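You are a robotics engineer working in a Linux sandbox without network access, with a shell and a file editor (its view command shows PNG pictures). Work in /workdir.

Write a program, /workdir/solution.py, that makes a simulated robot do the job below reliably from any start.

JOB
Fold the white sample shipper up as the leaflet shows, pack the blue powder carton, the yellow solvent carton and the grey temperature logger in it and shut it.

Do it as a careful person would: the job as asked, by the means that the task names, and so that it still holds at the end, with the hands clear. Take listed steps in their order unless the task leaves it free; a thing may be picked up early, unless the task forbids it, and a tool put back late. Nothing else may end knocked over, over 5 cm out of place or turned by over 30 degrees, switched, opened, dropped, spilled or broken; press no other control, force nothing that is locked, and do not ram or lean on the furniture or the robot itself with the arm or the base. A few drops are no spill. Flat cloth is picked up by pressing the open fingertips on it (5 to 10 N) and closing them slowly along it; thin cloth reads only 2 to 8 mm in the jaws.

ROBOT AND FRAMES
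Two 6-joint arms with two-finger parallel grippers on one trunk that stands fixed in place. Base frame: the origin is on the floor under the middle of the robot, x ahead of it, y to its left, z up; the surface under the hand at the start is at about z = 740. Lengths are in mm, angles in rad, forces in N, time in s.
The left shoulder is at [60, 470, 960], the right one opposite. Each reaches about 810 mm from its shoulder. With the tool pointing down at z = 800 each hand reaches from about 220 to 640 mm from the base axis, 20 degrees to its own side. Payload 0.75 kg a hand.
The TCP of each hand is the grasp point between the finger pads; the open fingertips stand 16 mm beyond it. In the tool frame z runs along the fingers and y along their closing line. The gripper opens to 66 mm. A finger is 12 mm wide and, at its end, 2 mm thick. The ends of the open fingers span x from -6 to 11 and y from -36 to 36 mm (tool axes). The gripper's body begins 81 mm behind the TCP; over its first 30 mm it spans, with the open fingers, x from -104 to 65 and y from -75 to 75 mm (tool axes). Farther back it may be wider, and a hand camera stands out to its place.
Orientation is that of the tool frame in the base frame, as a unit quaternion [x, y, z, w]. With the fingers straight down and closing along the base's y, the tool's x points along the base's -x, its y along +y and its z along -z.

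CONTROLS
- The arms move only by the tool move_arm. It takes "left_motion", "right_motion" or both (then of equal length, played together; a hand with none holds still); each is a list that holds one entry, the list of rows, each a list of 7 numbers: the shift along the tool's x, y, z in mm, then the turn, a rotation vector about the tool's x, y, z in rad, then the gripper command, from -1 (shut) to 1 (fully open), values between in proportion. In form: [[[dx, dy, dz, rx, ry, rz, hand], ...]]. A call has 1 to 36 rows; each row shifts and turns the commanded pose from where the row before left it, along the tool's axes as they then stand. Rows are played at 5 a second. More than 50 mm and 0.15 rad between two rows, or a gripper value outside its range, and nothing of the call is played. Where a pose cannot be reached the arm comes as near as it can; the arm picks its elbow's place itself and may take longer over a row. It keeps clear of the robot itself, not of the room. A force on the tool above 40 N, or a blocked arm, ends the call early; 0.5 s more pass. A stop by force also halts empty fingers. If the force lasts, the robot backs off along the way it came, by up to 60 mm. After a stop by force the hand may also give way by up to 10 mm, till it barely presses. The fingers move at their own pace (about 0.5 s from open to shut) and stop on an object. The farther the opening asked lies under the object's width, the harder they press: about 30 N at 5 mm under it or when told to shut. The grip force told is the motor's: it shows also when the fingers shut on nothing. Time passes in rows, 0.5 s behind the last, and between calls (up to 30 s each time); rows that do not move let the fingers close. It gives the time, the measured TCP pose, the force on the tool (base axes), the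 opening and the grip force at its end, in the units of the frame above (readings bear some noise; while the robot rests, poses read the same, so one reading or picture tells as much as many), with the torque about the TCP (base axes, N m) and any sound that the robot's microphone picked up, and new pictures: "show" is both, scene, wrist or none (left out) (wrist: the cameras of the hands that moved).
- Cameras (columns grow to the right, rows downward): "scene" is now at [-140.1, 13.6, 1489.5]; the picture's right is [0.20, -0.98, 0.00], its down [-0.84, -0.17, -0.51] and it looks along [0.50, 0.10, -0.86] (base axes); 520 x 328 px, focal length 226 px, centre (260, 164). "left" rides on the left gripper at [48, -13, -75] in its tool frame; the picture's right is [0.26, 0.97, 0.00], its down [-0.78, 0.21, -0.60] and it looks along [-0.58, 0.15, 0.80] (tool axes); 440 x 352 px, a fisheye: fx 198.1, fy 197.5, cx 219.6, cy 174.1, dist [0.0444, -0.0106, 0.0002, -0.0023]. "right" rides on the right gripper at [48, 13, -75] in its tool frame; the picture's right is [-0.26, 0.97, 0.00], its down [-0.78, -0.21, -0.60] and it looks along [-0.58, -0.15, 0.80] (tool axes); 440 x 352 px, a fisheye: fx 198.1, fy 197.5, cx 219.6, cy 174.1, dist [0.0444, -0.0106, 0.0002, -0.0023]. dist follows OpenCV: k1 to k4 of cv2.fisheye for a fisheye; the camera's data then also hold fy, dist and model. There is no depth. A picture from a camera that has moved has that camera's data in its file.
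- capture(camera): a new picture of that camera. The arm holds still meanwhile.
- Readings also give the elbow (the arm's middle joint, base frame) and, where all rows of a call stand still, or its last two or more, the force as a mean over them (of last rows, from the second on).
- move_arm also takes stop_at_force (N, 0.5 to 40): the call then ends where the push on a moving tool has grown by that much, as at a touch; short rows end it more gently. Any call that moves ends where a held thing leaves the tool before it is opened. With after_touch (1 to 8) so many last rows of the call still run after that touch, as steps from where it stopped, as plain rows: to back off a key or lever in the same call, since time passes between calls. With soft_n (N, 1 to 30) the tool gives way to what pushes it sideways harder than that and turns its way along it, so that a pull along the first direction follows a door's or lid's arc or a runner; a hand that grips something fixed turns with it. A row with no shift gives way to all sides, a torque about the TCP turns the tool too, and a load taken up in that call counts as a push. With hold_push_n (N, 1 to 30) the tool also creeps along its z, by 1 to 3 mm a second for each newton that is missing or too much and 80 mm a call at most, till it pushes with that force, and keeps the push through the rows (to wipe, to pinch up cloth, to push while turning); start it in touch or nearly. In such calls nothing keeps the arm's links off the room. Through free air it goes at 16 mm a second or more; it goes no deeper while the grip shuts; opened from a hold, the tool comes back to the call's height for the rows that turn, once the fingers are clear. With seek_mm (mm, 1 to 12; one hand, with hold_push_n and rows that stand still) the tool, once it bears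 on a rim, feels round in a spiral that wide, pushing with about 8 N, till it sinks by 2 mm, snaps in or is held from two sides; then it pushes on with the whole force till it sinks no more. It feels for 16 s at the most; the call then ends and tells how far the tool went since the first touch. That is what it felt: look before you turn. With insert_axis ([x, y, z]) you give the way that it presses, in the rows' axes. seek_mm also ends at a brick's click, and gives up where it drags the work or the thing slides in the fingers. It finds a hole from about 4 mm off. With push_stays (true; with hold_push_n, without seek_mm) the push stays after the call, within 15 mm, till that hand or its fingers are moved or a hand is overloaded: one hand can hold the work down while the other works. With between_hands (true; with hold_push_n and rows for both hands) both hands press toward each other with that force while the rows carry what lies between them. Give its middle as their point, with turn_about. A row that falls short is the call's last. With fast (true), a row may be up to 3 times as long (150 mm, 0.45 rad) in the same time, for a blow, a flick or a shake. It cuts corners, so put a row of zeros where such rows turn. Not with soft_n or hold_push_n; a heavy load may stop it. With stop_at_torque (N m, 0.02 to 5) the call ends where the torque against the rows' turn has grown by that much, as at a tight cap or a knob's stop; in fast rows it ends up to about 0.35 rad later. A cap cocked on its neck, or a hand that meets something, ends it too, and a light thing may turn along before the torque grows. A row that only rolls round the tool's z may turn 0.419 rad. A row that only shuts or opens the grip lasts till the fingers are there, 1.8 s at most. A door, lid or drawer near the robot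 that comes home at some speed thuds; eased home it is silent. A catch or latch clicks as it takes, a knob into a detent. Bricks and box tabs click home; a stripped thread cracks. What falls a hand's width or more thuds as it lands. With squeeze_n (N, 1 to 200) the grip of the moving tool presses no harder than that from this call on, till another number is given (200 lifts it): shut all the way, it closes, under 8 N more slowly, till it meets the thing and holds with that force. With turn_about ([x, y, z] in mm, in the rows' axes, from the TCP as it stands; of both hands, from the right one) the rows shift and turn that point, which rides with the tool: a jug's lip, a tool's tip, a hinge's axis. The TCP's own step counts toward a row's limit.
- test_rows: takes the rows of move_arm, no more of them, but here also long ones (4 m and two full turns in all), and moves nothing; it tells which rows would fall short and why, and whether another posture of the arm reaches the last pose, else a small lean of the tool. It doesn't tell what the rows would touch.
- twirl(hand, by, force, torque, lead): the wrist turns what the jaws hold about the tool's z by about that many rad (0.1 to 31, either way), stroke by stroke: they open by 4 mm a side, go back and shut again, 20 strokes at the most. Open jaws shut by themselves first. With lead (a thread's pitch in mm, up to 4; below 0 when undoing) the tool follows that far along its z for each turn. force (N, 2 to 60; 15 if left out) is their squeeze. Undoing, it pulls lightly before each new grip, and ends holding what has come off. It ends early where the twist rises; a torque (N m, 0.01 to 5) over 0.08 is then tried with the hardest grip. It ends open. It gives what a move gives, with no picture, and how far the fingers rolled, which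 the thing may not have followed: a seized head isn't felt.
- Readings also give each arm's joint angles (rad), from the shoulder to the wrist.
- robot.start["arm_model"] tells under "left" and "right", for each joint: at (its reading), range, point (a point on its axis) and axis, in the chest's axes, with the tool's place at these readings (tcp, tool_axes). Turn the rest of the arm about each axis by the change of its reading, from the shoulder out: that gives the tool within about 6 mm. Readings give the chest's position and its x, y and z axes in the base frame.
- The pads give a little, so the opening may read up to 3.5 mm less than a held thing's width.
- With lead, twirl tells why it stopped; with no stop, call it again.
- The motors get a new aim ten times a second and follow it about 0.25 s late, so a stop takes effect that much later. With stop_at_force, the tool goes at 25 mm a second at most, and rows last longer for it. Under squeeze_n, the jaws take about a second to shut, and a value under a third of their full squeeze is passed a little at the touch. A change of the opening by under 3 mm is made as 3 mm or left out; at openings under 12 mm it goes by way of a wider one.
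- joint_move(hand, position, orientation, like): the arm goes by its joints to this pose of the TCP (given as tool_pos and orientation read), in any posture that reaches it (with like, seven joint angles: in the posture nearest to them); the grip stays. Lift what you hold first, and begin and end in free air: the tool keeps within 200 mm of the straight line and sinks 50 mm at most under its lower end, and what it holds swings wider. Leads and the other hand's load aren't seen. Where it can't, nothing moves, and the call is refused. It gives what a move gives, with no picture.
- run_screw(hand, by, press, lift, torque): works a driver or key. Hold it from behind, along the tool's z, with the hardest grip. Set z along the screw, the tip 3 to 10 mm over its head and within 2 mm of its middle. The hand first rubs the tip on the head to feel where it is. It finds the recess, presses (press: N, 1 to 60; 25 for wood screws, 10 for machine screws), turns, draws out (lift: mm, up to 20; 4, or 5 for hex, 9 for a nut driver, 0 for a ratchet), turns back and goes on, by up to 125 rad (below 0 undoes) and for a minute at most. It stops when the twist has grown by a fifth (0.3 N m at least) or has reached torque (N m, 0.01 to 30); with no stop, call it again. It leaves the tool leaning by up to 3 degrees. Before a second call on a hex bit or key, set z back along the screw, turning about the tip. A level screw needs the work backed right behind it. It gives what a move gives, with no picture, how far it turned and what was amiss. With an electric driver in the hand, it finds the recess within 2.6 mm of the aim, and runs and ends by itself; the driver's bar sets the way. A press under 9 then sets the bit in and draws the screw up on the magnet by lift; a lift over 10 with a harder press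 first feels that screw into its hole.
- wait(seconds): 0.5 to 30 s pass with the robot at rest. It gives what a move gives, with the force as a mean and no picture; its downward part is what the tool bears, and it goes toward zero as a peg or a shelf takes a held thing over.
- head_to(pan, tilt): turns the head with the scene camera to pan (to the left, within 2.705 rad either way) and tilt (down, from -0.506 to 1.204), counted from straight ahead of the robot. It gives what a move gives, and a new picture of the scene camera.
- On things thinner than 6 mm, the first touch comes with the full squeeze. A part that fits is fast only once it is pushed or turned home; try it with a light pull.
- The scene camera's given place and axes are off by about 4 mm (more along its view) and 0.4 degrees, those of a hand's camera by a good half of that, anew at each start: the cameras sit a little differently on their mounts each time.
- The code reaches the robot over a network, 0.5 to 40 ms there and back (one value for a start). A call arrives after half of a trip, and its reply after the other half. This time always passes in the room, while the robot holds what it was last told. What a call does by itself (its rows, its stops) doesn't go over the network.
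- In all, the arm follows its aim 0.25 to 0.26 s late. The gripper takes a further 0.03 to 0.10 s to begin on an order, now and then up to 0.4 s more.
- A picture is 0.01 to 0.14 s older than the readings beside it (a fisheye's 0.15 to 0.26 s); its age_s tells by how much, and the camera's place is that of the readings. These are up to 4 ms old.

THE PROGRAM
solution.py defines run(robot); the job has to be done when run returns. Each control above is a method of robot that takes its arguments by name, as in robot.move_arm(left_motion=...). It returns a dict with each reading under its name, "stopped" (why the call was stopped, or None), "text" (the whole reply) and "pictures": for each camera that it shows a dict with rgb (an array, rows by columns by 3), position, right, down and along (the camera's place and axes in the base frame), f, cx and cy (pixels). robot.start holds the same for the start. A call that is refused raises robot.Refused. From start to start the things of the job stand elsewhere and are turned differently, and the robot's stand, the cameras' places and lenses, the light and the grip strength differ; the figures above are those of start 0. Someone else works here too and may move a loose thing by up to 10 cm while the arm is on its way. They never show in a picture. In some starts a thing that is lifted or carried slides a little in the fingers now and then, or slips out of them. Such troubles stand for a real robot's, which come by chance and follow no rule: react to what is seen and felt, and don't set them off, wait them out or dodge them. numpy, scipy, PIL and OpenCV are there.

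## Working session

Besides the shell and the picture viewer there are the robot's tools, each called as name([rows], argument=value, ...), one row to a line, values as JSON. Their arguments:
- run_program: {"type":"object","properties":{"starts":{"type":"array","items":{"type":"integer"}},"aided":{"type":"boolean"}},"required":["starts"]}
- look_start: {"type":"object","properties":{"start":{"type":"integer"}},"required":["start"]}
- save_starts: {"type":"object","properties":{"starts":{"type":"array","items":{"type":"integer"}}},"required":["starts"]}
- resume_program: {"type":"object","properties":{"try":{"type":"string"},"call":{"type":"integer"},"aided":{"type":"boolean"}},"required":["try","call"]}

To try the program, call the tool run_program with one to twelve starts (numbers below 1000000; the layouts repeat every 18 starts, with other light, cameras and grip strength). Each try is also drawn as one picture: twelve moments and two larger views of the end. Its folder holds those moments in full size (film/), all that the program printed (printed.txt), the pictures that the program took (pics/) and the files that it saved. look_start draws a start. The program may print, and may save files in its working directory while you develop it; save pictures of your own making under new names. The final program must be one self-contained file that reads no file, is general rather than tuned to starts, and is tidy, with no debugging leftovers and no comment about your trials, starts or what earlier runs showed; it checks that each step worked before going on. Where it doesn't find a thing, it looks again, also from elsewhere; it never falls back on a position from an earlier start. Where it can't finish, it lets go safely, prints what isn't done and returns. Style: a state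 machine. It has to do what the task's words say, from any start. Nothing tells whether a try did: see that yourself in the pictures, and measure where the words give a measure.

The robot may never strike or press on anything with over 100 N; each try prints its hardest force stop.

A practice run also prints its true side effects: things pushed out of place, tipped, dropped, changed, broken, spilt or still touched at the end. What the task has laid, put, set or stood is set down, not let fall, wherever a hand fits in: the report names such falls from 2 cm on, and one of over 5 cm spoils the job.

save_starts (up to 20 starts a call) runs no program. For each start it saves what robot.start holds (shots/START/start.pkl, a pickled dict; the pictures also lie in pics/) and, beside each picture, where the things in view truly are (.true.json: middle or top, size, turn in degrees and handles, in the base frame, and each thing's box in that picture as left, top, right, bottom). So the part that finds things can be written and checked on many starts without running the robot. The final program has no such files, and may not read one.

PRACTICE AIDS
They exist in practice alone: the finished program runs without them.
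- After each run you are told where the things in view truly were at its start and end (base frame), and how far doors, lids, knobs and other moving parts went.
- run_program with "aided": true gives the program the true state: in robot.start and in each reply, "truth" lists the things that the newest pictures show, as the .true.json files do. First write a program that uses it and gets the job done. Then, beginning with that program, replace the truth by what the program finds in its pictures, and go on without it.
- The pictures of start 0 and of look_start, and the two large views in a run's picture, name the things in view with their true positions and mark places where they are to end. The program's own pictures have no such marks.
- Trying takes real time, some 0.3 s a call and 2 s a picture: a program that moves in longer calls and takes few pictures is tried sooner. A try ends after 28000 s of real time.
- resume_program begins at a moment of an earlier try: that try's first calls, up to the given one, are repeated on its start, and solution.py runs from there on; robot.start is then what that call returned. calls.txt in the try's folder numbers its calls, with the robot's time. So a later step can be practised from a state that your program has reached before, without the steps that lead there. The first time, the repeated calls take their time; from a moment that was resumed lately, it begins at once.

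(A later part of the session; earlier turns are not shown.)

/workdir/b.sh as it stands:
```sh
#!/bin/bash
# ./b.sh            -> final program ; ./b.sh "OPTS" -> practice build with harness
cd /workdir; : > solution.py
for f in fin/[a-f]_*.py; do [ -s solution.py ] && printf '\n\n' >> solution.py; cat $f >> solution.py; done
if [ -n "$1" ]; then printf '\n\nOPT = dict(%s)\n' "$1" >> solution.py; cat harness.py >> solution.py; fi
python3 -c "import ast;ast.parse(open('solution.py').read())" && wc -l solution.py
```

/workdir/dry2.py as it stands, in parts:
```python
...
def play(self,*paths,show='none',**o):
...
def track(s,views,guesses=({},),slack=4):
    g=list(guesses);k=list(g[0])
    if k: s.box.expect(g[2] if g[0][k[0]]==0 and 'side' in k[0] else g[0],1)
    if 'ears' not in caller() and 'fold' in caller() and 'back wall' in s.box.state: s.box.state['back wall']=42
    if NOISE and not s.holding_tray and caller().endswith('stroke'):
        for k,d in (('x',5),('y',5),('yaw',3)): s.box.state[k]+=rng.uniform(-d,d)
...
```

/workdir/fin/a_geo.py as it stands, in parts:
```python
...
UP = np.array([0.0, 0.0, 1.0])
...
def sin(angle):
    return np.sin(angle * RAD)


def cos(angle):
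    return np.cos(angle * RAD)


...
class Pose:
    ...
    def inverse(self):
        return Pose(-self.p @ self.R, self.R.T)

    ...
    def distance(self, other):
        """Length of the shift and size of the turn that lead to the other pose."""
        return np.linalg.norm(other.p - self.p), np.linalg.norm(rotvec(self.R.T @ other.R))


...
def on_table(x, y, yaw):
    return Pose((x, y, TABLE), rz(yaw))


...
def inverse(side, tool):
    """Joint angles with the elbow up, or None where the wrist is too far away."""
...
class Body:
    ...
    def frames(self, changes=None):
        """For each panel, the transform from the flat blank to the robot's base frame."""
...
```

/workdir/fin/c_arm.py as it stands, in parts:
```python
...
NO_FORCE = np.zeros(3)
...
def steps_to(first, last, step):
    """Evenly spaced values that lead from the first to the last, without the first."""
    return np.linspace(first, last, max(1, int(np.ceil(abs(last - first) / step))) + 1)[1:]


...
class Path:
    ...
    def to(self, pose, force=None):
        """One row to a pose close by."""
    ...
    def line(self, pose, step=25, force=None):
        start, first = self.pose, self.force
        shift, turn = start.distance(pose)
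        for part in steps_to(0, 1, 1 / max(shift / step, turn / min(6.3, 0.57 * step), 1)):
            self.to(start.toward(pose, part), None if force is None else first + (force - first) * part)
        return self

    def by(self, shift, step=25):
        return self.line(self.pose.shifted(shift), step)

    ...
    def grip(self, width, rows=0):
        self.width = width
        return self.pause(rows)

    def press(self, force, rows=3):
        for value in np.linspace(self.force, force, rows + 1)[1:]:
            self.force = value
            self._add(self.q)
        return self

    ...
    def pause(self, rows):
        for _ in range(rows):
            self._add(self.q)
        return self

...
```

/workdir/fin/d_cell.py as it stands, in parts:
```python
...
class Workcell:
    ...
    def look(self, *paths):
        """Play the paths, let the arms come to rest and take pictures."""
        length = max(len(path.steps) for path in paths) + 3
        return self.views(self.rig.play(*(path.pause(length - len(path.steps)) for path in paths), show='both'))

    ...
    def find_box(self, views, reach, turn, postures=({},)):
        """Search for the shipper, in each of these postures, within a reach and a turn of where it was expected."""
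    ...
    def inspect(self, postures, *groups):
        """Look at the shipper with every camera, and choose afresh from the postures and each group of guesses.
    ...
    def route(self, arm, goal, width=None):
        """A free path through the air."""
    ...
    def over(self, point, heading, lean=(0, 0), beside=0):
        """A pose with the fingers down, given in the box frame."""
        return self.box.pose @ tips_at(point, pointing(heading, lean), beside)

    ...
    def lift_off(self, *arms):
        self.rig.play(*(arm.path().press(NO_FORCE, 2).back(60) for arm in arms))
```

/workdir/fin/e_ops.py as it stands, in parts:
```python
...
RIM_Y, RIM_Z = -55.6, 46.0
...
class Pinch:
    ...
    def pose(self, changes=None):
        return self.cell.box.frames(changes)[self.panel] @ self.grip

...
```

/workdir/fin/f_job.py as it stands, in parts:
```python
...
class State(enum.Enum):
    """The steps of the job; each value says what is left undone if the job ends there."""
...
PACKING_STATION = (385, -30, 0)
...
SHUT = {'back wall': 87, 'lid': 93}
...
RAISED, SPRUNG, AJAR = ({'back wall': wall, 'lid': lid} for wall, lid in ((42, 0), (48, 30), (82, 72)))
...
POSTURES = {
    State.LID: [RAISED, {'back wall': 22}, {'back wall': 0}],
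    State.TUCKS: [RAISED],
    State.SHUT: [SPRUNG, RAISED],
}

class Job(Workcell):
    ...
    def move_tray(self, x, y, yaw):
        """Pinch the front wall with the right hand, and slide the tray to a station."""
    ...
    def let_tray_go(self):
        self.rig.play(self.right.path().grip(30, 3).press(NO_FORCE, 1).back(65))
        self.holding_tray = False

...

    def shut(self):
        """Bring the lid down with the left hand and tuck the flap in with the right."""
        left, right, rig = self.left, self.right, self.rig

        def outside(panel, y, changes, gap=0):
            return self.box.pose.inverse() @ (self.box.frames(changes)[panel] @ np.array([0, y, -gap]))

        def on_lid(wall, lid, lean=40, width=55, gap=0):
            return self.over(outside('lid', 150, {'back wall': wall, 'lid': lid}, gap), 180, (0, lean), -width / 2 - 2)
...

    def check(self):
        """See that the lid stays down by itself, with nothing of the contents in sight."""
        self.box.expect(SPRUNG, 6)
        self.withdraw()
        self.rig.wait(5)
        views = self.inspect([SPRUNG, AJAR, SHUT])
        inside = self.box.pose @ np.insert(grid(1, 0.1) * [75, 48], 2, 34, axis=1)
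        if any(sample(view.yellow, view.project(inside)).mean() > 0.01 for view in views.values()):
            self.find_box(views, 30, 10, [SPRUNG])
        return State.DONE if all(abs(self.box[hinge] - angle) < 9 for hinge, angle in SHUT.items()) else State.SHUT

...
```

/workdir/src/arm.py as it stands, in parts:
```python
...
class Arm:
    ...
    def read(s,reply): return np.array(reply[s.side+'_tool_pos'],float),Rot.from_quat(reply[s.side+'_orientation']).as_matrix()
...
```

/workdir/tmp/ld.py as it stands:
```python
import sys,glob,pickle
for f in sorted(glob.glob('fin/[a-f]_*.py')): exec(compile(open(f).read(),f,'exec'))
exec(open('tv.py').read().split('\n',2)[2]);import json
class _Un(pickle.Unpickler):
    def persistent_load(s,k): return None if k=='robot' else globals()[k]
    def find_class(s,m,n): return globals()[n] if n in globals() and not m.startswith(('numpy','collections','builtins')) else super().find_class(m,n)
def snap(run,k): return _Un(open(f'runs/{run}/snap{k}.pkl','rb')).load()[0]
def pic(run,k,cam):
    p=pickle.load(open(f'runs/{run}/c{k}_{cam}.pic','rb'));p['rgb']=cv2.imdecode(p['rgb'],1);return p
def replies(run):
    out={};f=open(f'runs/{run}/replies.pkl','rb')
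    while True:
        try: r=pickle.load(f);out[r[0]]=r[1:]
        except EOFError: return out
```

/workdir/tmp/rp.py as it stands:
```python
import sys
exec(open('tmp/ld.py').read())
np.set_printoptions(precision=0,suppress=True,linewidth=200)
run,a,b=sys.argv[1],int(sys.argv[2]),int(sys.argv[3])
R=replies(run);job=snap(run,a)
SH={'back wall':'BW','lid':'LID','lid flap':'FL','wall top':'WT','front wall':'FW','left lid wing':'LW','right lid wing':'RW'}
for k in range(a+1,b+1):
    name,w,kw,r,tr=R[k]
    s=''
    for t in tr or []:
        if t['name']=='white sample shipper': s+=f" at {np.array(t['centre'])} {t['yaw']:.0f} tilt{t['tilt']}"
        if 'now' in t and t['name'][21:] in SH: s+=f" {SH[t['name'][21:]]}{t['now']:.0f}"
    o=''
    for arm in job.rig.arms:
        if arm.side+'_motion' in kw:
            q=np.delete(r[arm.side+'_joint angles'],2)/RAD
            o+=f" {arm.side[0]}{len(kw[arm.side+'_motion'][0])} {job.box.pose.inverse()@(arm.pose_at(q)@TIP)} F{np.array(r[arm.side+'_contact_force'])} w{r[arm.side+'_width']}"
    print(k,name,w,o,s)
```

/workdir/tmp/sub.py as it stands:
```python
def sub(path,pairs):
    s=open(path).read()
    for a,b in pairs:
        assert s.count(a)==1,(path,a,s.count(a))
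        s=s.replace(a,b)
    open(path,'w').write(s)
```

```bash
cd /workdir && python3 - <<'EOF'
exec(open('tmp/sub.py').read())
s=open('fin/f_job.py').read()
a=s.index("    def shut(self):");b=s.index("    def check(self):")
s=s[:a]+'''    def tuck_in(self):
        """Bring the lid down with the left hand and tuck the flap in with the right."""
        left, right, rig, in_box = self.left, self.right, self.rig, lambda vector: self.box.pose.R @ vector

        def outside(panel, y, changes, gap=0):
            return self.box.pose.inverse() @ (self.box.frames(changes)[panel] @ np.array([0, y, -gap]))

        def on_lid(wall, lid, lean=40, width=55, gap=0):
            return self.over(outside('lid', 150, {'back wall': wall, 'lid': lid}, gap), 180, (0, lean), -width / 2 - 2)

        def on_flap(lid, flap, gap=0):
            return self.over(outside('flap', 231, {'back wall': 90, 'lid': lid, 'flap': flap}, gap), 180, (0, -42), 2)

        across_rim = lambda reach, z: self.over((0, RIM_Y + reach, z), 180, (0, -57), -2)
        behind = self.over((0, 230, 85), 180, (0, 69))
        self.track(self.look(self.route(right, across_rim(-10, 90), 0), self.route(left, behind, 0)))
        wall, lid = self.box['back wall'] - 3, min(self.box['lid'], 35)
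        rig.play(right.path().line(across_rim(12, 56)).line(across_rim(12, RIM_Z - 2), 4).press(-14 * UP), squeeze_n=200)
        path = left.path().line(on_lid(wall, lid, 69, 0, 2), 12)
        for part in steps_to(0, 1, 0.125):
            path.line(on_lid(wall + (90 - wall) * part, lid + 10 * part, 69 - 24 * part, 0))
        for angle in steps_to(lid + 10, 58, 5.5):
            width, lean = np.interp(angle - lid, (10, 40 - lid / 2), (0, 55)), np.interp(angle, (10, 40), (45, 40))
            path.grip(width).line(on_lid(90, angle, lean, width), force=in_box([0, -3 * cos(angle), -3 * sin(angle)]))
        rig.play(path)
        rig.play(right.path().press(NO_FORCE, 2).line(across_rim(10, 55), 4).line(across_rim(-40, 58)))
        rig.play(left.path().line(on_lid(90, 65), 2, -3 * UP).pause(2))
        path = right.path().line(on_flap(65, 50, 14)).line(on_flap(65, 58), 5)
        for angle in steps_to(58, 112, 7):
            path.line(on_flap(65, angle), force=in_box([0, 5, 0]))
        rig.play(path)
        lowering, tucking = left.path(), right.path()
        for angle in steps_to(65, 76, 2.2):
            lowering.to(on_lid(90, angle))
            tucking.to(on_flap(angle, 112 - 0.6 * (angle - 65)))
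        rig.play(lowering, tucking)
        rig.play(right.path().press(NO_FORCE, 2).by(in_box([0, -20, 12]), 7).line(self.on_top(-50, 100)))

    def on_top(self, y, z):
        return self.over((0, y, z), 180, (0, -20))

    def shut(self):
        shift, turn = self.box.pose.distance(on_table(*PACKING_STATION))
        if self.box['lid'] > 55:
            self.rig.play(self.route(self.right, self.on_top(-50, 110), 0))
        elif shift > 20 or turn > 8:
            self.move_tray(*PACKING_STATION)
            self.let_tray_go()
            return State.SHUT
        else:
            self.tuck_in()
        self.rig.play(self.right.path().line(self.on_top(-35, 75)).line(self.on_top(-38, 49), 5, -6 * UP).pause(4))
        self.lift_off(self.left)
        self.lift_off(self.right)
        return State.CHECK

'''+s[b:]
open('fin/f_job.py','w').write(s)
sub('fin/f_job.py',[
("    State.SHUT: [SPRUNG, RAISED],\n","    State.SHUT: [SPRUNG, RAISED, AJAR, SHUT],\n"),
("self.inspect([SPRUNG, AJAR, SHUT])","self.inspect(POSTURES[State.SHUT])"),
("self.find_box(views, 30, 10, [SPRUNG])","self.find_box(views, 30, 10, [SPRUNG, RAISED])"),
])
EOF
ONLY=shut python3 dry2.py;  ./b.sh "resume='047_start3/snap222', show=['tuck_in'], split=4, setbacks=2, loud=True"
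```

```text
shut.tuck_in 95 {'ritem': 21, 'llow': 19, 'lbox': -11, 'litem': 19}
shut 12 {'ritem': 21, 'hands': 34}
shut.lift_off 10 {'lbox': -10, 'litem': 19, 'hands': 34, 'ritem': 21}
rows 2065
2053 solution.py
```

resume_program(try="047_start3", call=222, aided=true)

```text
start 3: the program ran to its end; ended at 788 s after 37 calls; force stops 0; side effects: none; picture: runs/049_start3/film.png
truly, at the start (base frame, mm): white sample shipper middle [472.0, 174.0, 741.0], turned 70.0 degrees; blue powder carton middle [359.0, -209.0, 755.0], turned 82.0 degrees; white sample shipper inside top [470.0, 175.0, 743.0], turned 70.0 degrees; yellow solvent carton middle [327.0, -8.0, 755.0], turned -170.0 degrees; grey temperature logger middle [524.0, -60.0, 749.0], turned -137.0 degrees; white sample shipper left lid wing middle [289.0, 136.0, 741.0], turned to 0.0 degrees (shut 90.0, open 0.0); white sample shipper left back ear middle [360.0, 100.0, 741.0], turned to 0.0 degrees (shut 90.0, open 0.0); white sample shipper lid middle [325.0, 227.0, 741.0], turned to -0.0 degrees (shut 90.0, open 0.0); white sample shipper back wall middle [396.0, 201.0, 741.0], turned to -0.0 degrees (shut 90.0, open 0.0); white sample shipper lid flap middle [258.0, 251.0, 741.0], turned to 0.0 degrees (shut 90.0, open 0.0); white sample shipper left side middle [436.0, 72.0, 741.0], turned to 0.0 degrees (shut 90.0, open 0.0); white sample shipper right lid wing middle [355.0, 320.0, 741.0], turned to 0.0 degrees (shut 90.0, open 0.0); white sample shipper right back ear middle [433.0, 303.0, 741.0], turned to 0.0 degrees (shut 90.0, open 0.0); white sample shipper left front ear middle [514.0, 45.0, 741.0], turned to -0.0 degrees (shut 90.0, open 0.0); white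 sample shipper front wall middle [548.0, 147.0, 741.0], turned to -0.0 degrees (shut 90.0, open 0.0); white sample shipper right side middle [508.0, 276.0, 741.0], turned to 0.0 degrees (shut 90.0, open 0.0)
truly, at the end (base frame, mm): white sample shipper inside top [386.0, -31.0, 743.0], turned 0.0 degrees; white sample shipper wall top middle [387.0, -89.0, 785.0], turned to 84.3 degrees (shut 90.0, open 0.0); white sample shipper front wall middle [387.0, -92.0, 763.0], turned to 89.3 degrees (shut 90.0, open 0.0); white sample shipper inner wall middle [387.0, -85.0, 764.0], turned to 94.7 degrees (shut 90.0, open 0.0); white sample shipper lid flap middle [387.0, -80.0, 766.0], turned to 85.8 degrees (shut 90.0, open 0.0)
truly, parts that move: white sample shipper left lid wing turns from 90 (shut) to 0 (open) degrees: 0 at the start, 0 to 87.7 on the way, 87.6 at the end; white sample shipper left back ear turns from 90 (shut) to 0 (open) degrees: 0 at the start, 0 to 90.2 on the way, 89.4 at the end; white sample shipper lid turns from 90 (shut) to 0 (open) degrees: -0 at the start, -0 to 93.6 on the way, 93.6 at the end; white sample shipper back wall turns from 90 (shut) to 0 (open) degrees: -0 at the start, -0 to 90.6 on the way, 87.1 at the end; white sample shipper lid flap turns from 90 (shut) to 0 (open) degrees: 0 at the start, 0 to 111.5 on the way, 85.8 at the end; white sample shipper left side turns from 90 (shut) to 0 (open) degrees: 0 at the start, 0 to 89.3 on the way, 89.3 at the end; white sample shipper right lid wing turns from 90 (shut) to 0 (open) degrees: 0 at the start, 0 to 88.7 on the way, 88.6 at the end; white sample shipper right back ear turns from 90 (shut) to 0 (open) degrees: 0 at the start, 0 to 90.2 on the way, 90.2 at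 the end
w0.0 387 -28 741 1 0
227  > shut.tuck_in l [ -2.5 232.6  84.3] F[-5.  2.  5.] w0.0 r [  2.3 -64.5  91.8] F[-4. -3.  3.] w0.0 387 -28 741 1 0
227 shut.tuck_in 244-0 at 387 -28 1 err -1 -2 -1 LFE90(-9)
228  > shut.tuck_in r [ -0.2 -42.4  50.2] F[-6. -5.  5.] w0.0 387 -28 741 1 0
229  > shut.tuck_in r [ -0.4 -41.8  45.6] F[-0.  2. 13.] w0.0 387 -28 741 1 0
230  > shut.tuck_in l [ -3.7 189.9  69.1] F[-6.  3.  4.] w0.0 387 -28 741 1 0
231  > shut.tuck_in l [ -3.4 146.1  54.9] F[-6.  4.  4.] w0.0 387 -28 741 1 0
232  > shut.tuck_in l [ -2.4 110.3  77. ] F[-0.  2. -6.] w0.0 387 -28 742 1 0 BW57
233  > shut.tuck_in l [-1.2 67.9 90.5] F[-7.  7.  3.] w0.0 387 -28 742 1 0 LID4 BW84
234  > shut.tuck_in l [-2.1 51.6 78. ] F[-8. 10.  5.] w28.5 387 -28 742 1 0 LID25 BW91
235  > shut.tuck_in l [-2.4 47.3 61.1] F[-5.  8.  6.] w54.8 387 -28 741 1 0 RBE90 LID46 LBE90
236  > shut.tuck_in l [-2.8 42.1 54.2] F[-5.  6.  8.] w55.0 387 -28 741 1 0 LID55
237  > shut.tuck_in r [ -0.4 -43.3  52.9] F[ 7.  6. -8.] w0.0 387 -28 741 1 0
238  > shut.tuck_in r [  1.4 -92.4  60.7] F[ 7.  5. -8.] w0.0 387 -28 741 1 0
239  > shut.tuck_in l [-1.7 39.8 49.1] F[-6.  8.  5.] w55.0 387 -28 741 1 0 LID64
240  > shut.tuck_in l [-2. 40. 48.] F[-7.  8.  6.] w55.0 387 -28 741 1 0
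241  > shut.tuck_in r [ -0.3 -62.4  89.4] F[-6. -5.  2.] w0.0 387 -28 741 1 0
242  > shut.tuck_in r [  0.  -54.4  78. ] F[-6. -9.  4.] w0.0 387 -28 741 1 0 FL69
243  > shut.tuck_in r [  0.5 -47.   73.3] F[ -7. -10.   6.] w0.0 387 -29 741 1 0 FL93 LID66
244  > shut.tuck_in r [  1.2 -41.4  70.1] F[ -7. -11.   3.] w0.0 387 -29 741 1 0 FL112
245  > shut.tuck_in l [-1.5 40.  41.3] F[-9. 12. 12.] w55.5 r [  0.8 -44.5  55. ] F[ 3. -2.  4.] w0.0 387 -29 741 1 0 FL108 LID74 BW89
246  > shut.tuck_in l [-0.6 39.1 39.6] F[-8. 13. 10.] w55.5 r [  1.3 -45.2  51.5] F[ 3. -2.  3.] w0.0 388 -30 741 1 0 LID76
247  > shut.tuck_in r [  0.8 -56.   54.6] F[ 8.  6. -7.] w0.0 388 -31 741 1 0 FL95 LID79
248  > shut.tuck_in r [  0.5 -58.6  81.2] F[-0. -1. -6.] w0.0 388 -31 741 1 0
249  > shut.tuck_in r [  1.8 -49.4 101.1] F[-8. -7.  0.] w0.0 388 -31 741 1 0
== 252 CHECK t=762 real=69
259 inspect.find_box 372-0 398-0 at 386 -33 0 err -3 -1 -0 FL86(-26) LID94(+0) LFE90(-9)
259 check.inspect 396-0 at 386 -33 0 err -3 -1 -0 FL86(-26) LFE90(-9)
The shipper is folded, packed and shut.
END t=788 real=82 at 386 -33 0 err -3 -1 -0 RW89(+2) FL86(-26) RBE90(-2) LID94(+0) LS89(+3) LBE89(-1) LFE90(-9) BW87(-1) RS89(+3) LW88(+0) RFE90(-1) FW89(-0) WT84(-2) IW95(+1)
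```

```bash
cd /workdir
./b.sh "setbacks=4"
```

```text
2053 solution.py
```

run_program(starts=[20,23,24,25,27,32,17,29,16,12], aided=true)

```text
start 20: the program ran to its end; ended at 295 s after 94 calls; force stops 0; side effects: none; picture: runs/050_start20/film.png
truly, at the start (base frame, mm): white sample shipper middle [431.0, 125.0, 741.0], turned -23.0 degrees; blue powder carton middle [351.0, -355.0, 755.0], turned -36.0 degrees; white sample shipper inside top [432.0, 127.0, 743.0], turned -23.0 degrees; yellow solvent carton middle [403.0, -133.0, 755.0], turned 165.0 degrees; grey temperature logger middle [309.0, -78.0, 749.0], turned -129.0 degrees; white sample shipper left side middle [332.0, 167.0, 741.0], turned to 0.0 degrees (shut 90.0, open 0.0); white sample shipper left front ear middle [300.0, 91.0, 741.0], turned to -0.0 degrees (shut 90.0, open 0.0); white sample shipper left back ear middle [363.0, 241.0, 741.0], turned to 0.0 degrees (shut 90.0, open 0.0); white sample shipper front wall middle [400.0, 51.0, 741.0], turned to -0.0 degrees (shut 90.0, open 0.0); white sample shipper wall top middle [390.0, 28.0, 741.0], turned to -0.0 degrees (shut 90.0, open 0.0); white sample shipper back wall middle [463.0, 200.0, 741.0], turned to -0.0 degrees (shut 90.0, open 0.0); white sample shipper inner wall middle [381.0, 5.0, 741.0], turned to 0.0 degrees (shut 90.0, open 0.0); white sample shipper left lid wing middle [403.0, 310.0, 741.0], turned to 0.0 degrees (shut 90.0, open 0.0); white sample shipper lid middle [492.0, 269.0, 741.0], turned to -0.0 degrees (shut 90.0, open 0.0); white sample shipper right front ear middle [499.0, 7.0, 741.0], turned to -0.0 degrees (shut 90.0, open 0.0); white sample shipper right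 side middle [531.0, 83.0, 741.0], turned to 0.0 degrees (shut 90.0, open 0.0)
truly, at the end (base frame, mm): white sample shipper middle [378.0, -4.0, 742.0], turned -52.0 degrees; blue powder carton middle [351.0, -355.0, 755.0], turned -36.0 degrees; white sample shipper inside top [379.0, -3.0, 743.0], turned -52.0 degrees; yellow solvent carton middle [315.0, -246.0, 755.0], turned -180.0 degrees; grey temperature logger middle [405.0, -244.0, 749.0], turned 180.0 degrees; white sample shipper right side middle [445.0, -89.0, 742.0], turned to 0.4 degrees (shut 90.0, open 0.0); white sample shipper back wall middle [442.0, 46.0, 742.0], turned to -0.0 degrees (shut 90.0, open 0.0); white sample shipper right back ear middle [508.0, -39.0, 742.0], turned to 0.4 degrees (shut 90.0, open 0.0); white sample shipper front wall middle [314.0, -54.0, 742.0], turned to 0.0 degrees (shut 90.0, open 0.0); white sample shipper right front ear middle [380.0, -140.0, 742.0], turned to 0.2 degrees (shut 90.0, open 0.0); white sample shipper wall top middle [295.0, -69.0, 742.0], turned to 0.0 degrees (shut 90.0, open 0.0); white sample shipper lid middle [501.0, 93.0, 742.0], turned to 0.0 degrees (shut 90.0, open 0.0); white sample shipper left side middle [311.0, 81.0, 742.0], turned to 0.3 degrees (shut 90.0, open 0.0); white sample shipper right lid wing middle [563.0, 17.0, 742.0], turned to 0.4 degrees (shut 90.0, open 0.0); white sample shipper inner wall middle [276.0, -84.0, 742.0], turned to 0.0 degrees (shut 90.0, open 0.0); white sample shipper left back ear middle [375.0, 131.0, 742.0], turned to 0.2 degrees (shut 90.0, open 0.0)
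truly, parts that move: white sample shipper left side turns from 90 (shut) to 0 (open) degrees: 0 at the start, 0 to 0.3 on the way, 0.3 at the end; white sample shipper left front ear turns from 90 (shut) to 0 (open) degrees: -0 at the start, -0 to 0.3 on the way, 0.3 at the end; white sample shipper left back ear turns from 90 (shut) to 0 (open) degrees: 0 at the start, 0 to 0.2 on the way, 0.2 at the end; white sample shipper front wall turns from 90 (shut) to 0 (open) degrees: -0 at the start, -0 to 0.2 on the way, 0 at the end; white sample shipper wall top turns from 90 (shut) to 0 (open) degrees: -0 at the start, -0 to -0 on the way, 0 at the end; white sample shipper back wall turns from 90 (shut) to 0 (open) degrees: -0 at the start, -0 to 0.1 on the way, -0 at the end; white sample shipper inner wall turns from 90 (shut) to 0 (open) degrees: 0 at the start, 0 to 0 on the way, 0 at the end; white sample shipper left lid wing turns from 90 (shut) to 0 (open) degrees: 0 at the start, 0 to 0.3 on the way, 0.3 at the end
50 SETBACK [('sides', 1608), ('hold_down', 1210), ('line', 874), ('to', 863)]
Setback while raising the sides: the right arm does not reach [412. -22. 785.].
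61 SETBACK [('sides', 1608), ('hold_down', 1210), ('line', 874), ('to', 863)]
Setback while raising the sides: the right arm does not reach [411. -22. 785.].
72 SETBACK [('sides', 1608), ('hold_down', 1210), ('line', 874), ('to', 863)]
Setback while raising the sides: the right arm does not reach [411. -22. 785.].
83 SETBACK [('sides', 1608), ('hold_down', 1210), ('line', 874), ('to', 863)]
Setback while raising the sides: the right arm does not reach [412. -22. 785.].
94 SETBACK [('sides', 1608), ('hold_down', 1210), ('line', 874), ('to', 863)]
END t=296 real=295 at 378 -4 -52 err -4 1 0

start 23: the program ran to its end; ended at 142 s after 55 calls; force stops 0; side effects: none; picture: runs/050_start23/film.png
truly, at the start (base frame, mm): white sample shipper middle [397.0, 237.0, 741.0], turned -69.0 degrees; blue powder carton middle [387.0, -49.0, 755.0], turned -67.0 degrees; white sample shipper inside top [399.0, 238.0, 743.0], turned -69.0 degrees; yellow solvent carton middle [382.0, -176.0, 755.0], turned 126.0 degrees; grey temperature logger middle [494.0, 58.0, 749.0], turned -70.0 degrees; white sample shipper front wall middle [322.0, 208.0, 741.0], turned to -0.0 degrees (shut 90.0, open 0.0); white sample shipper wall top middle [299.0, 199.0, 741.0], turned to -0.0 degrees (shut 90.0, open 0.0); white sample shipper right front ear middle [359.0, 106.0, 741.0], turned to -0.0 degrees (shut 90.0, open 0.0); white sample shipper inner wall middle [276.0, 190.0, 741.0], turned to 0.0 degrees (shut 90.0, open 0.0); white sample shipper right side middle [436.0, 136.0, 741.0], turned to 0.0 degrees (shut 90.0, open 0.0); white sample shipper left front ear middle [281.0, 308.0, 741.0], turned to -0.0 degrees (shut 90.0, open 0.0); white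 sample shipper left side middle [358.0, 338.0, 741.0], turned to 0.0 degrees (shut 90.0, open 0.0); white sample shipper back wall middle [473.0, 266.0, 741.0], turned to -0.0 degrees (shut 90.0, open 0.0); white sample shipper right back ear middle [511.0, 165.0, 741.0], turned to 0.0 degrees (shut 90.0, open 0.0); white sample shipper left back ear middle [433.0, 366.0, 741.0], turned to 0.0 degrees (shut 90.0, open 0.0); white sample shipper lid middle [543.0, 293.0, 741.0], turned to -0.0 degrees (shut 90.0, open 0.0)
truly, at the end (base frame, mm): white sample shipper middle [397.0, 237.0, 741.0], turned -69.0 degrees; blue powder carton middle [382.0, -246.0, 755.0], turned 0.0 degrees; white sample shipper inside top [399.0, 238.0, 743.0], turned -69.0 degrees; yellow solvent carton middle [304.0, -246.0, 755.0], turned -179.0 degrees; grey temperature logger middle [494.0, 58.0, 749.0], turned -70.0 degrees; white sample shipper right side middle [436.0, 136.0, 741.0], turned to 0.0 degrees (shut 90.0, open 0.0); white sample shipper right back ear middle [511.0, 165.0, 741.0], turned to 0.0 degrees (shut 90.0, open 0.0); white sample shipper right front ear middle [359.0, 106.0, 741.0], turned to -0.0 degrees (shut 90.0, open 0.0); white sample shipper right lid wing middle [581.0, 203.0, 741.0], turned to 0.0 degrees (shut 90.0, open 0.0); white sample shipper back wall middle [473.0, 266.0, 741.0], turned to -0.0 degrees (shut 90.0, open 0.0); white sample shipper front wall middle [322.0, 208.0, 741.0], turned to -0.0 degrees (shut 90.0, open 0.0); white sample shipper wall top middle [299.0, 199.0, 741.0], turned to -0.0 degrees (shut 90.0, open 0.0); white sample shipper lid middle [543.0, 293.0, 741.0], turned to -0.0 degrees (shut 90.0, open 0.0); white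 sample shipper inner wall middle [276.0, 190.0, 741.0], turned to 0.0 degrees (shut 90.0, open 0.0); white sample shipper lid flap middle [609.0, 319.0, 741.0], turned to 0.0 degrees (shut 90.0, open 0.0); white sample shipper left side middle [358.0, 338.0, 741.0], turned to 0.0 degrees (shut 90.0, open 0.0)
truly, parts that move: white sample shipper front wall turns from 90 (shut) to 0 (open) degrees: -0 at the start, -0 to -0 on the way, -0 at the end; white sample shipper wall top turns from 90 (shut) to 0 (open) degrees: -0 at the start, -0 to -0 on the way, -0 at the end; white sample shipper right front ear turns from 90 (shut) to 0 (open) degrees: -0 at the start, -0 to -0 on the way, -0 at the end; white sample shipper inner wall turns from 90 (shut) to 0 (open) degrees: 0 at the start, 0 to 0 on the way, 0 at the end; white sample shipper right side turns from 90 (shut) to 0 (open) degrees: 0 at the start, 0 to 0 on the way, 0 at the end; white sample shipper left front ear turns from 90 (shut) to 0 (open) degrees: -0 at the start, -0 to -0 on the way, -0 at the end; white sample shipper left side turns from 90 (shut) to 0 (open) degrees: 0 at the start, 0 to 0 on the way, 0 at the end; white sample shipper back wall turns from 90 (shut) to 0 (open) degrees: -0 at the start, -0 to -0 on the way, -0 at the end
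26 SETBACK [('clear', 1537), ('run', 1416), ('descent', 1397), ('line', 874)]
Setback while moving the items out of the way: the left arm does not reach [496.  63. 822.].
33 SETBACK [('clear', 1537), ('run', 1416), ('descent', 1397), ('line', 874)]
Setback while moving the items out of the way: the left arm does not reach [497.  64. 822.].
40 SETBACK [('clear', 1537), ('run', 1416), ('descent', 1397), ('line', 874)]
Setback while moving the items out of the way: the left arm does not reach [497.  63. 822.].
47 SETBACK [('clear', 1537), ('run', 1416), ('descent', 1397), ('line', 874)]
Setback while moving the items out of the way: the left arm does not reach [496.  64. 822.].
55 SETBACK [('clear', 1537), ('run', 1416), ('descent', 1397), ('line', 874)]
END t=142 real=136 at 397 237 -69 err 2 0 0

start 24: the program ran to its end; ended at 334 s after 106 calls; force stops 1, the hardest at 40 N; side effects: none; picture: runs/050_start24/film.png
truly, at the start (base frame, mm): white sample shipper middle [484.0, 194.0, 741.0], turned -25.0 degrees; blue powder carton middle [381.0, -27.0, 755.0], turned -158.0 degrees; white sample shipper inside top [485.0, 196.0, 743.0], turned -25.0 degrees; yellow solvent carton middle [301.0, -129.0, 755.0], turned 76.0 degrees; grey temperature logger middle [505.0, -204.0, 749.0], turned -115.0 degrees; white sample shipper inner wall middle [429.0, 76.0, 741.0], turned to 0.0 degrees (shut 90.0, open 0.0); white sample shipper left side middle [386.0, 240.0, 741.0], turned to 0.0 degrees (shut 90.0, open 0.0); white sample shipper left front ear middle [351.0, 164.0, 741.0], turned to -0.0 degrees (shut 90.0, open 0.0); white sample shipper wall top middle [440.0, 98.0, 741.0], turned to -0.0 degrees (shut 90.0, open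 0.0); white sample shipper left back ear middle [420.0, 312.0, 741.0], turned to 0.0 degrees (shut 90.0, open 0.0); white sample shipper right front ear middle [547.0, 74.0, 741.0], turned to -0.0 degrees (shut 90.0, open 0.0); white sample shipper front wall middle [450.0, 121.0, 741.0], turned to -0.0 degrees (shut 90.0, open 0.0); white sample shipper back wall middle [518.0, 268.0, 741.0], turned to -0.0 degrees (shut 90.0, open 0.0); white sample shipper left lid wing middle [462.0, 380.0, 741.0], turned to 0.0 degrees (shut 90.0, open 0.0); white sample shipper lid middle [549.0, 336.0, 741.0], turned to -0.0 degrees (shut 90.0, open 0.0); white sample shipper right side middle [582.0, 149.0, 741.0], turned to 0.0 degrees (shut 90.0, open 0.0)
truly, at the end (base frame, mm): white sample shipper middle [374.0, -3.0, 742.0], turned -52.0 degrees; blue powder carton middle [493.0, -245.0, 755.0], turned -179.0 degrees; white sample shipper inside top [375.0, -2.0, 743.0], turned -52.0 degrees; yellow solvent carton middle [404.0, -245.0, 755.0], turned -179.0 degrees; grey temperature logger middle [314.0, -244.0, 749.0], turned 0.0 degrees; white sample shipper right side middle [441.0, -88.0, 742.0], turned to 0.5 degrees (shut 90.0, open 0.0); white sample shipper back wall middle [437.0, 47.0, 742.0], turned to -0.0 degrees (shut 90.0, open 0.0); white sample shipper right back ear middle [503.0, -38.0, 742.0], turned to 0.5 degrees (shut 90.0, open 0.0); white sample shipper front wall middle [310.0, -53.0, 742.0], turned to 0.1 degrees (shut 90.0, open 0.0); white sample shipper right front ear middle [376.0, -139.0, 742.0], turned to 0.2 degrees (shut 90.0, open 0.0); white sample shipper wall top middle [291.0, -69.0, 742.0], turned to 0.0 degrees (shut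 90.0, open 0.0); white sample shipper lid middle [496.0, 94.0, 742.0], turned to 0.0 degrees (shut 90.0, open 0.0); white sample shipper left side middle [306.0, 82.0, 742.0], turned to 0.3 degrees (shut 90.0, open 0.0); white sample shipper right lid wing middle [559.0, 19.0, 742.0], turned to 0.5 degrees (shut 90.0, open 0.0); white sample shipper inner wall middle [271.0, -84.0, 742.0], turned to 0.0 degrees (shut 90.0, open 0.0); white sample shipper left back ear middle [369.0, 131.0, 742.0], turned to 0.3 degrees (shut 90.0, open 0.0)
truly, parts that move: white sample shipper inner wall turns from 90 (shut) to 0 (open) degrees: 0 at the start, 0 to 0 on the way, 0 at the end; white sample shipper left side turns from 90 (shut) to 0 (open) degrees: 0 at the start, 0 to 0.3 on the way, 0.3 at the end; white sample shipper left front ear turns from 90 (shut) to 0 (open) degrees: -0 at the start, -0 to -0 on the way, 0 at the end; white sample shipper wall top turns from 90 (shut) to 0 (open) degrees: -0 at the start, -0 to -0 on the way, 0 at the end; white sample shipper left back ear turns from 90 (shut) to 0 (open) degrees: 0 at the start, 0 to 0.3 on the way, 0.3 at the end; white sample shipper right front ear turns from 90 (shut) to 0 (open) degrees: -0 at the start, -0 to 0.2 on the way, 0.2 at the end; white sample shipper front wall turns from 90 (shut) to 0 (open) degrees: -0 at the start, -0 to 0.2 on the way, 0.1 at the end; white sample shipper back wall turns from 90 (shut) to 0 (open) degrees: -0 at the start, -0 to 0.1 on the way, -0 at the end
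56 SETBACK [('sides', 1608), ('hold_down', 1210), ('line', 874), ('to', 863)]
Setback while raising the sides: the right arm does not reach [409. -22. 785.].
67 SETBACK [('sides', 1608), ('hold_down', 1210), ('line', 874), ('to', 863)]
Setback while raising the sides: the right arm does not reach [409. -22. 785.].
78 SETBACK [('sides', 1608), ('hold_down', 1210), ('line', 874), ('to', 863)]
Setback while raising the sides: the right arm does not reach [409. -22. 785.].
Setback while raising the sides: a move ended early: right hand out of reach, approached as far as the arm can: row 1 (row 1: the arm is stretched; short by 42.0 mm and 0.087 rad).
95 SETBACK [('sides', 1608), ('hold_down', 1210), ('line', 874), ('to', 863)]
Setback while raising the sides: the right arm does not reach [409. -21. 785.].
106 SETBACK [('sides', 1608), ('hold_down', 1210), ('line', 874), ('to', 863)]
END t=334 real=313 at 374 -3 -52 err -3 -0 0

start 25: the program ran to its end; ended at 293 s after 100 calls; force stops 0; side effects: none; picture: runs/050_start25/film.png
truly, at the start (base frame, mm): white sample shipper middle [450.0, 166.0, 741.0], turned -3.0 degrees; blue powder carton middle [558.0, -213.0, 755.0], turned -83.0 degrees; white sample shipper inside top [451.0, 168.0, 743.0], turned -3.0 degrees; yellow solvent carton middle [475.0, -93.0, 755.0], turned 139.0 degrees; grey temperature logger middle [392.0, -76.0, 749.0], turned -85.0 degrees; white sample shipper left front ear middle [338.0, 90.0, 741.0], turned to -0.0 degrees (shut 90.0, open 0.0); white sample shipper left side middle [343.0, 172.0, 741.0], turned to 0.0 degrees (shut 90.0, open 0.0); white sample shipper front wall middle [446.0, 85.0, 741.0], turned to -0.0 degrees (shut 90.0, open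 0.0); white sample shipper left back ear middle [348.0, 252.0, 741.0], turned to 0.0 degrees (shut 90.0, open 0.0); white sample shipper wall top middle [444.0, 61.0, 741.0], turned to -0.0 degrees (shut 90.0, open 0.0); white sample shipper inner wall middle [443.0, 36.0, 741.0], turned to 0.0 degrees (shut 90.0, open 0.0); white sample shipper back wall middle [455.0, 247.0, 741.0], turned to -0.0 degrees (shut 90.0, open 0.0); white sample shipper left lid wing middle [362.0, 331.0, 741.0], turned to 0.0 degrees (shut 90.0, open 0.0); white sample shipper right front ear middle [553.0, 77.0, 741.0], turned to -0.0 degrees (shut 90.0, open 0.0); white sample shipper right side middle [558.0, 160.0, 741.0], turned to 0.0 degrees (shut 90.0, open 0.0); white sample shipper lid middle [460.0, 322.0, 741.0], turned to -0.0 degrees (shut 90.0, open 0.0)
truly, at the end (base frame, mm): white sample shipper middle [380.0, -1.0, 742.0], turned -53.0 degrees; blue powder carton middle [313.0, -243.0, 755.0], turned 1.0 degrees; white sample shipper inside top [382.0, 0.0, 743.0], turned -53.0 degrees; yellow solvent carton middle [386.0, -243.0, 755.0], turned -179.0 degrees; grey temperature logger middle [477.0, -244.0, 749.0], turned 0.0 degrees; white sample shipper left lid wing middle [448.0, 173.0, 742.0], turned to 1.4 degrees (shut 90.0, open 0.0); white sample shipper right front ear middle [379.0, -137.0, 742.0], turned to 0.2 degrees (shut 90.0, open 0.0); white sample shipper left back ear middle [379.0, 134.0, 742.0], turned to 0.3 degrees (shut 90.0, open 0.0); white sample shipper left side middle [315.0, 86.0, 742.0], turned to 0.4 degrees (shut 90.0, open 0.0)
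truly, parts that move: white sample shipper left front ear turns from 90 (shut) to 0 (open) degrees: -0 at the start, -0 to -0 on the way, 0 at the end; white sample shipper left side turns from 90 (shut) to 0 (open) degrees: 0 at the start, 0 to 0.4 on the way, 0.4 at the end; white sample shipper front wall turns from 90 (shut) to 0 (open) degrees: -0 at the start, -0 to 0.2 on the way, 0.1 at the end; white sample shipper left back ear turns from 90 (shut) to 0 (open) degrees: 0 at the start, 0 to 0.3 on the way, 0.3 at the end; white sample shipper wall top turns from 90 (shut) to 0 (open) degrees: -0 at the start, -0 to -0 on the way, -0 at the end; white sample shipper inner wall turns from 90 (shut) to 0 (open) degrees: 0 at the start, 0 to 0 on the way, -0 at the end; white sample shipper back wall turns from 90 (shut) to 0 (open) degrees: -0 at the start, -0 to 0.1 on the way, -0 at the end; white sample shipper left lid wing turns from 90 (shut) to 0 (open) degrees: 0 at the start, 0 to 1.4 on the way, 1.4 at the end
60 SETBACK [('sides', 1608), ('hold_down', 1209), ('route', 1180), ('solve', 800)]
Setback while raising the sides: the right arm does not reach [417. -21. 822.].
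70 SETBACK [('sides', 1608), ('hold_down', 1209), ('route', 1180), ('solve', 800)]
Setback while raising the sides: the right arm does not reach [417. -21. 822.].
80 SETBACK [('sides', 1608), ('hold_down', 1209), ('route', 1180), ('solve', 800)]
Setback while raising the sides: the right arm does not reach [417. -21. 822.].
90 SETBACK [('sides', 1608), ('hold_down', 1209), ('route', 1180), ('solve', 800)]
Setback while raising the sides: the right arm does not reach [417. -21. 822.].
100 SETBACK [('sides', 1608), ('hold_down', 1209), ('route', 1180), ('solve', 800)]
END t=293 real=289 at 380 -1 -53 err -0 -1 -0

start 27: the program ran to its end; ended at 287 s after 95 calls; force stops 0; side effects: none; picture: runs/050_start27/film.png
truly, at the start (base frame, mm): white sample shipper middle [388.0, 269.0, 741.0], turned -94.0 degrees; blue powder carton middle [344.0, -194.0, 755.0], turned -18.0 degrees; white sample shipper inside top [390.0, 269.0, 743.0], turned -94.0 degrees; yellow solvent carton middle [578.0, -38.0, 755.0], turned -167.0 degrees; grey temperature logger middle [392.0, -19.0, 749.0], turned 161.0 degrees; white sample shipper front wall middle [308.0, 275.0, 741.0], turned to -0.0 degrees (shut 90.0, open 0.0); white sample shipper wall top middle [283.0, 277.0, 741.0], turned to -0.0 degrees (shut 90.0, open 0.0); white sample shipper right side middle [380.0, 162.0, 741.0], turned to 0.0 degrees (shut 90.0, open 0.0); white sample shipper right front ear middle [298.0, 168.0, 741.0], turned to -0.0 degrees (shut 90.0, open 0.0); white sample shipper inner wall middle [259.0, 279.0, 741.0], turned to 0.0 degrees (shut 90.0, open 0.0); white sample shipper back wall middle [469.0, 263.0, 741.0], turned to -0.0 degrees (shut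 90.0, open 0.0); white sample shipper right back ear middle [460.0, 156.0, 741.0], turned to 0.0 degrees (shut 90.0, open 0.0); white sample shipper left side middle [397.0, 377.0, 741.0], turned to 0.0 degrees (shut 90.0, open 0.0); white sample shipper left front ear middle [314.0, 383.0, 741.0], turned to -0.0 degrees (shut 90.0, open 0.0); white sample shipper left back ear middle [476.0, 371.0, 741.0], turned to 0.0 degrees (shut 90.0, open 0.0); white sample shipper lid middle [544.0, 258.0, 741.0], turned to -0.0 degrees (shut 90.0, open 0.0)
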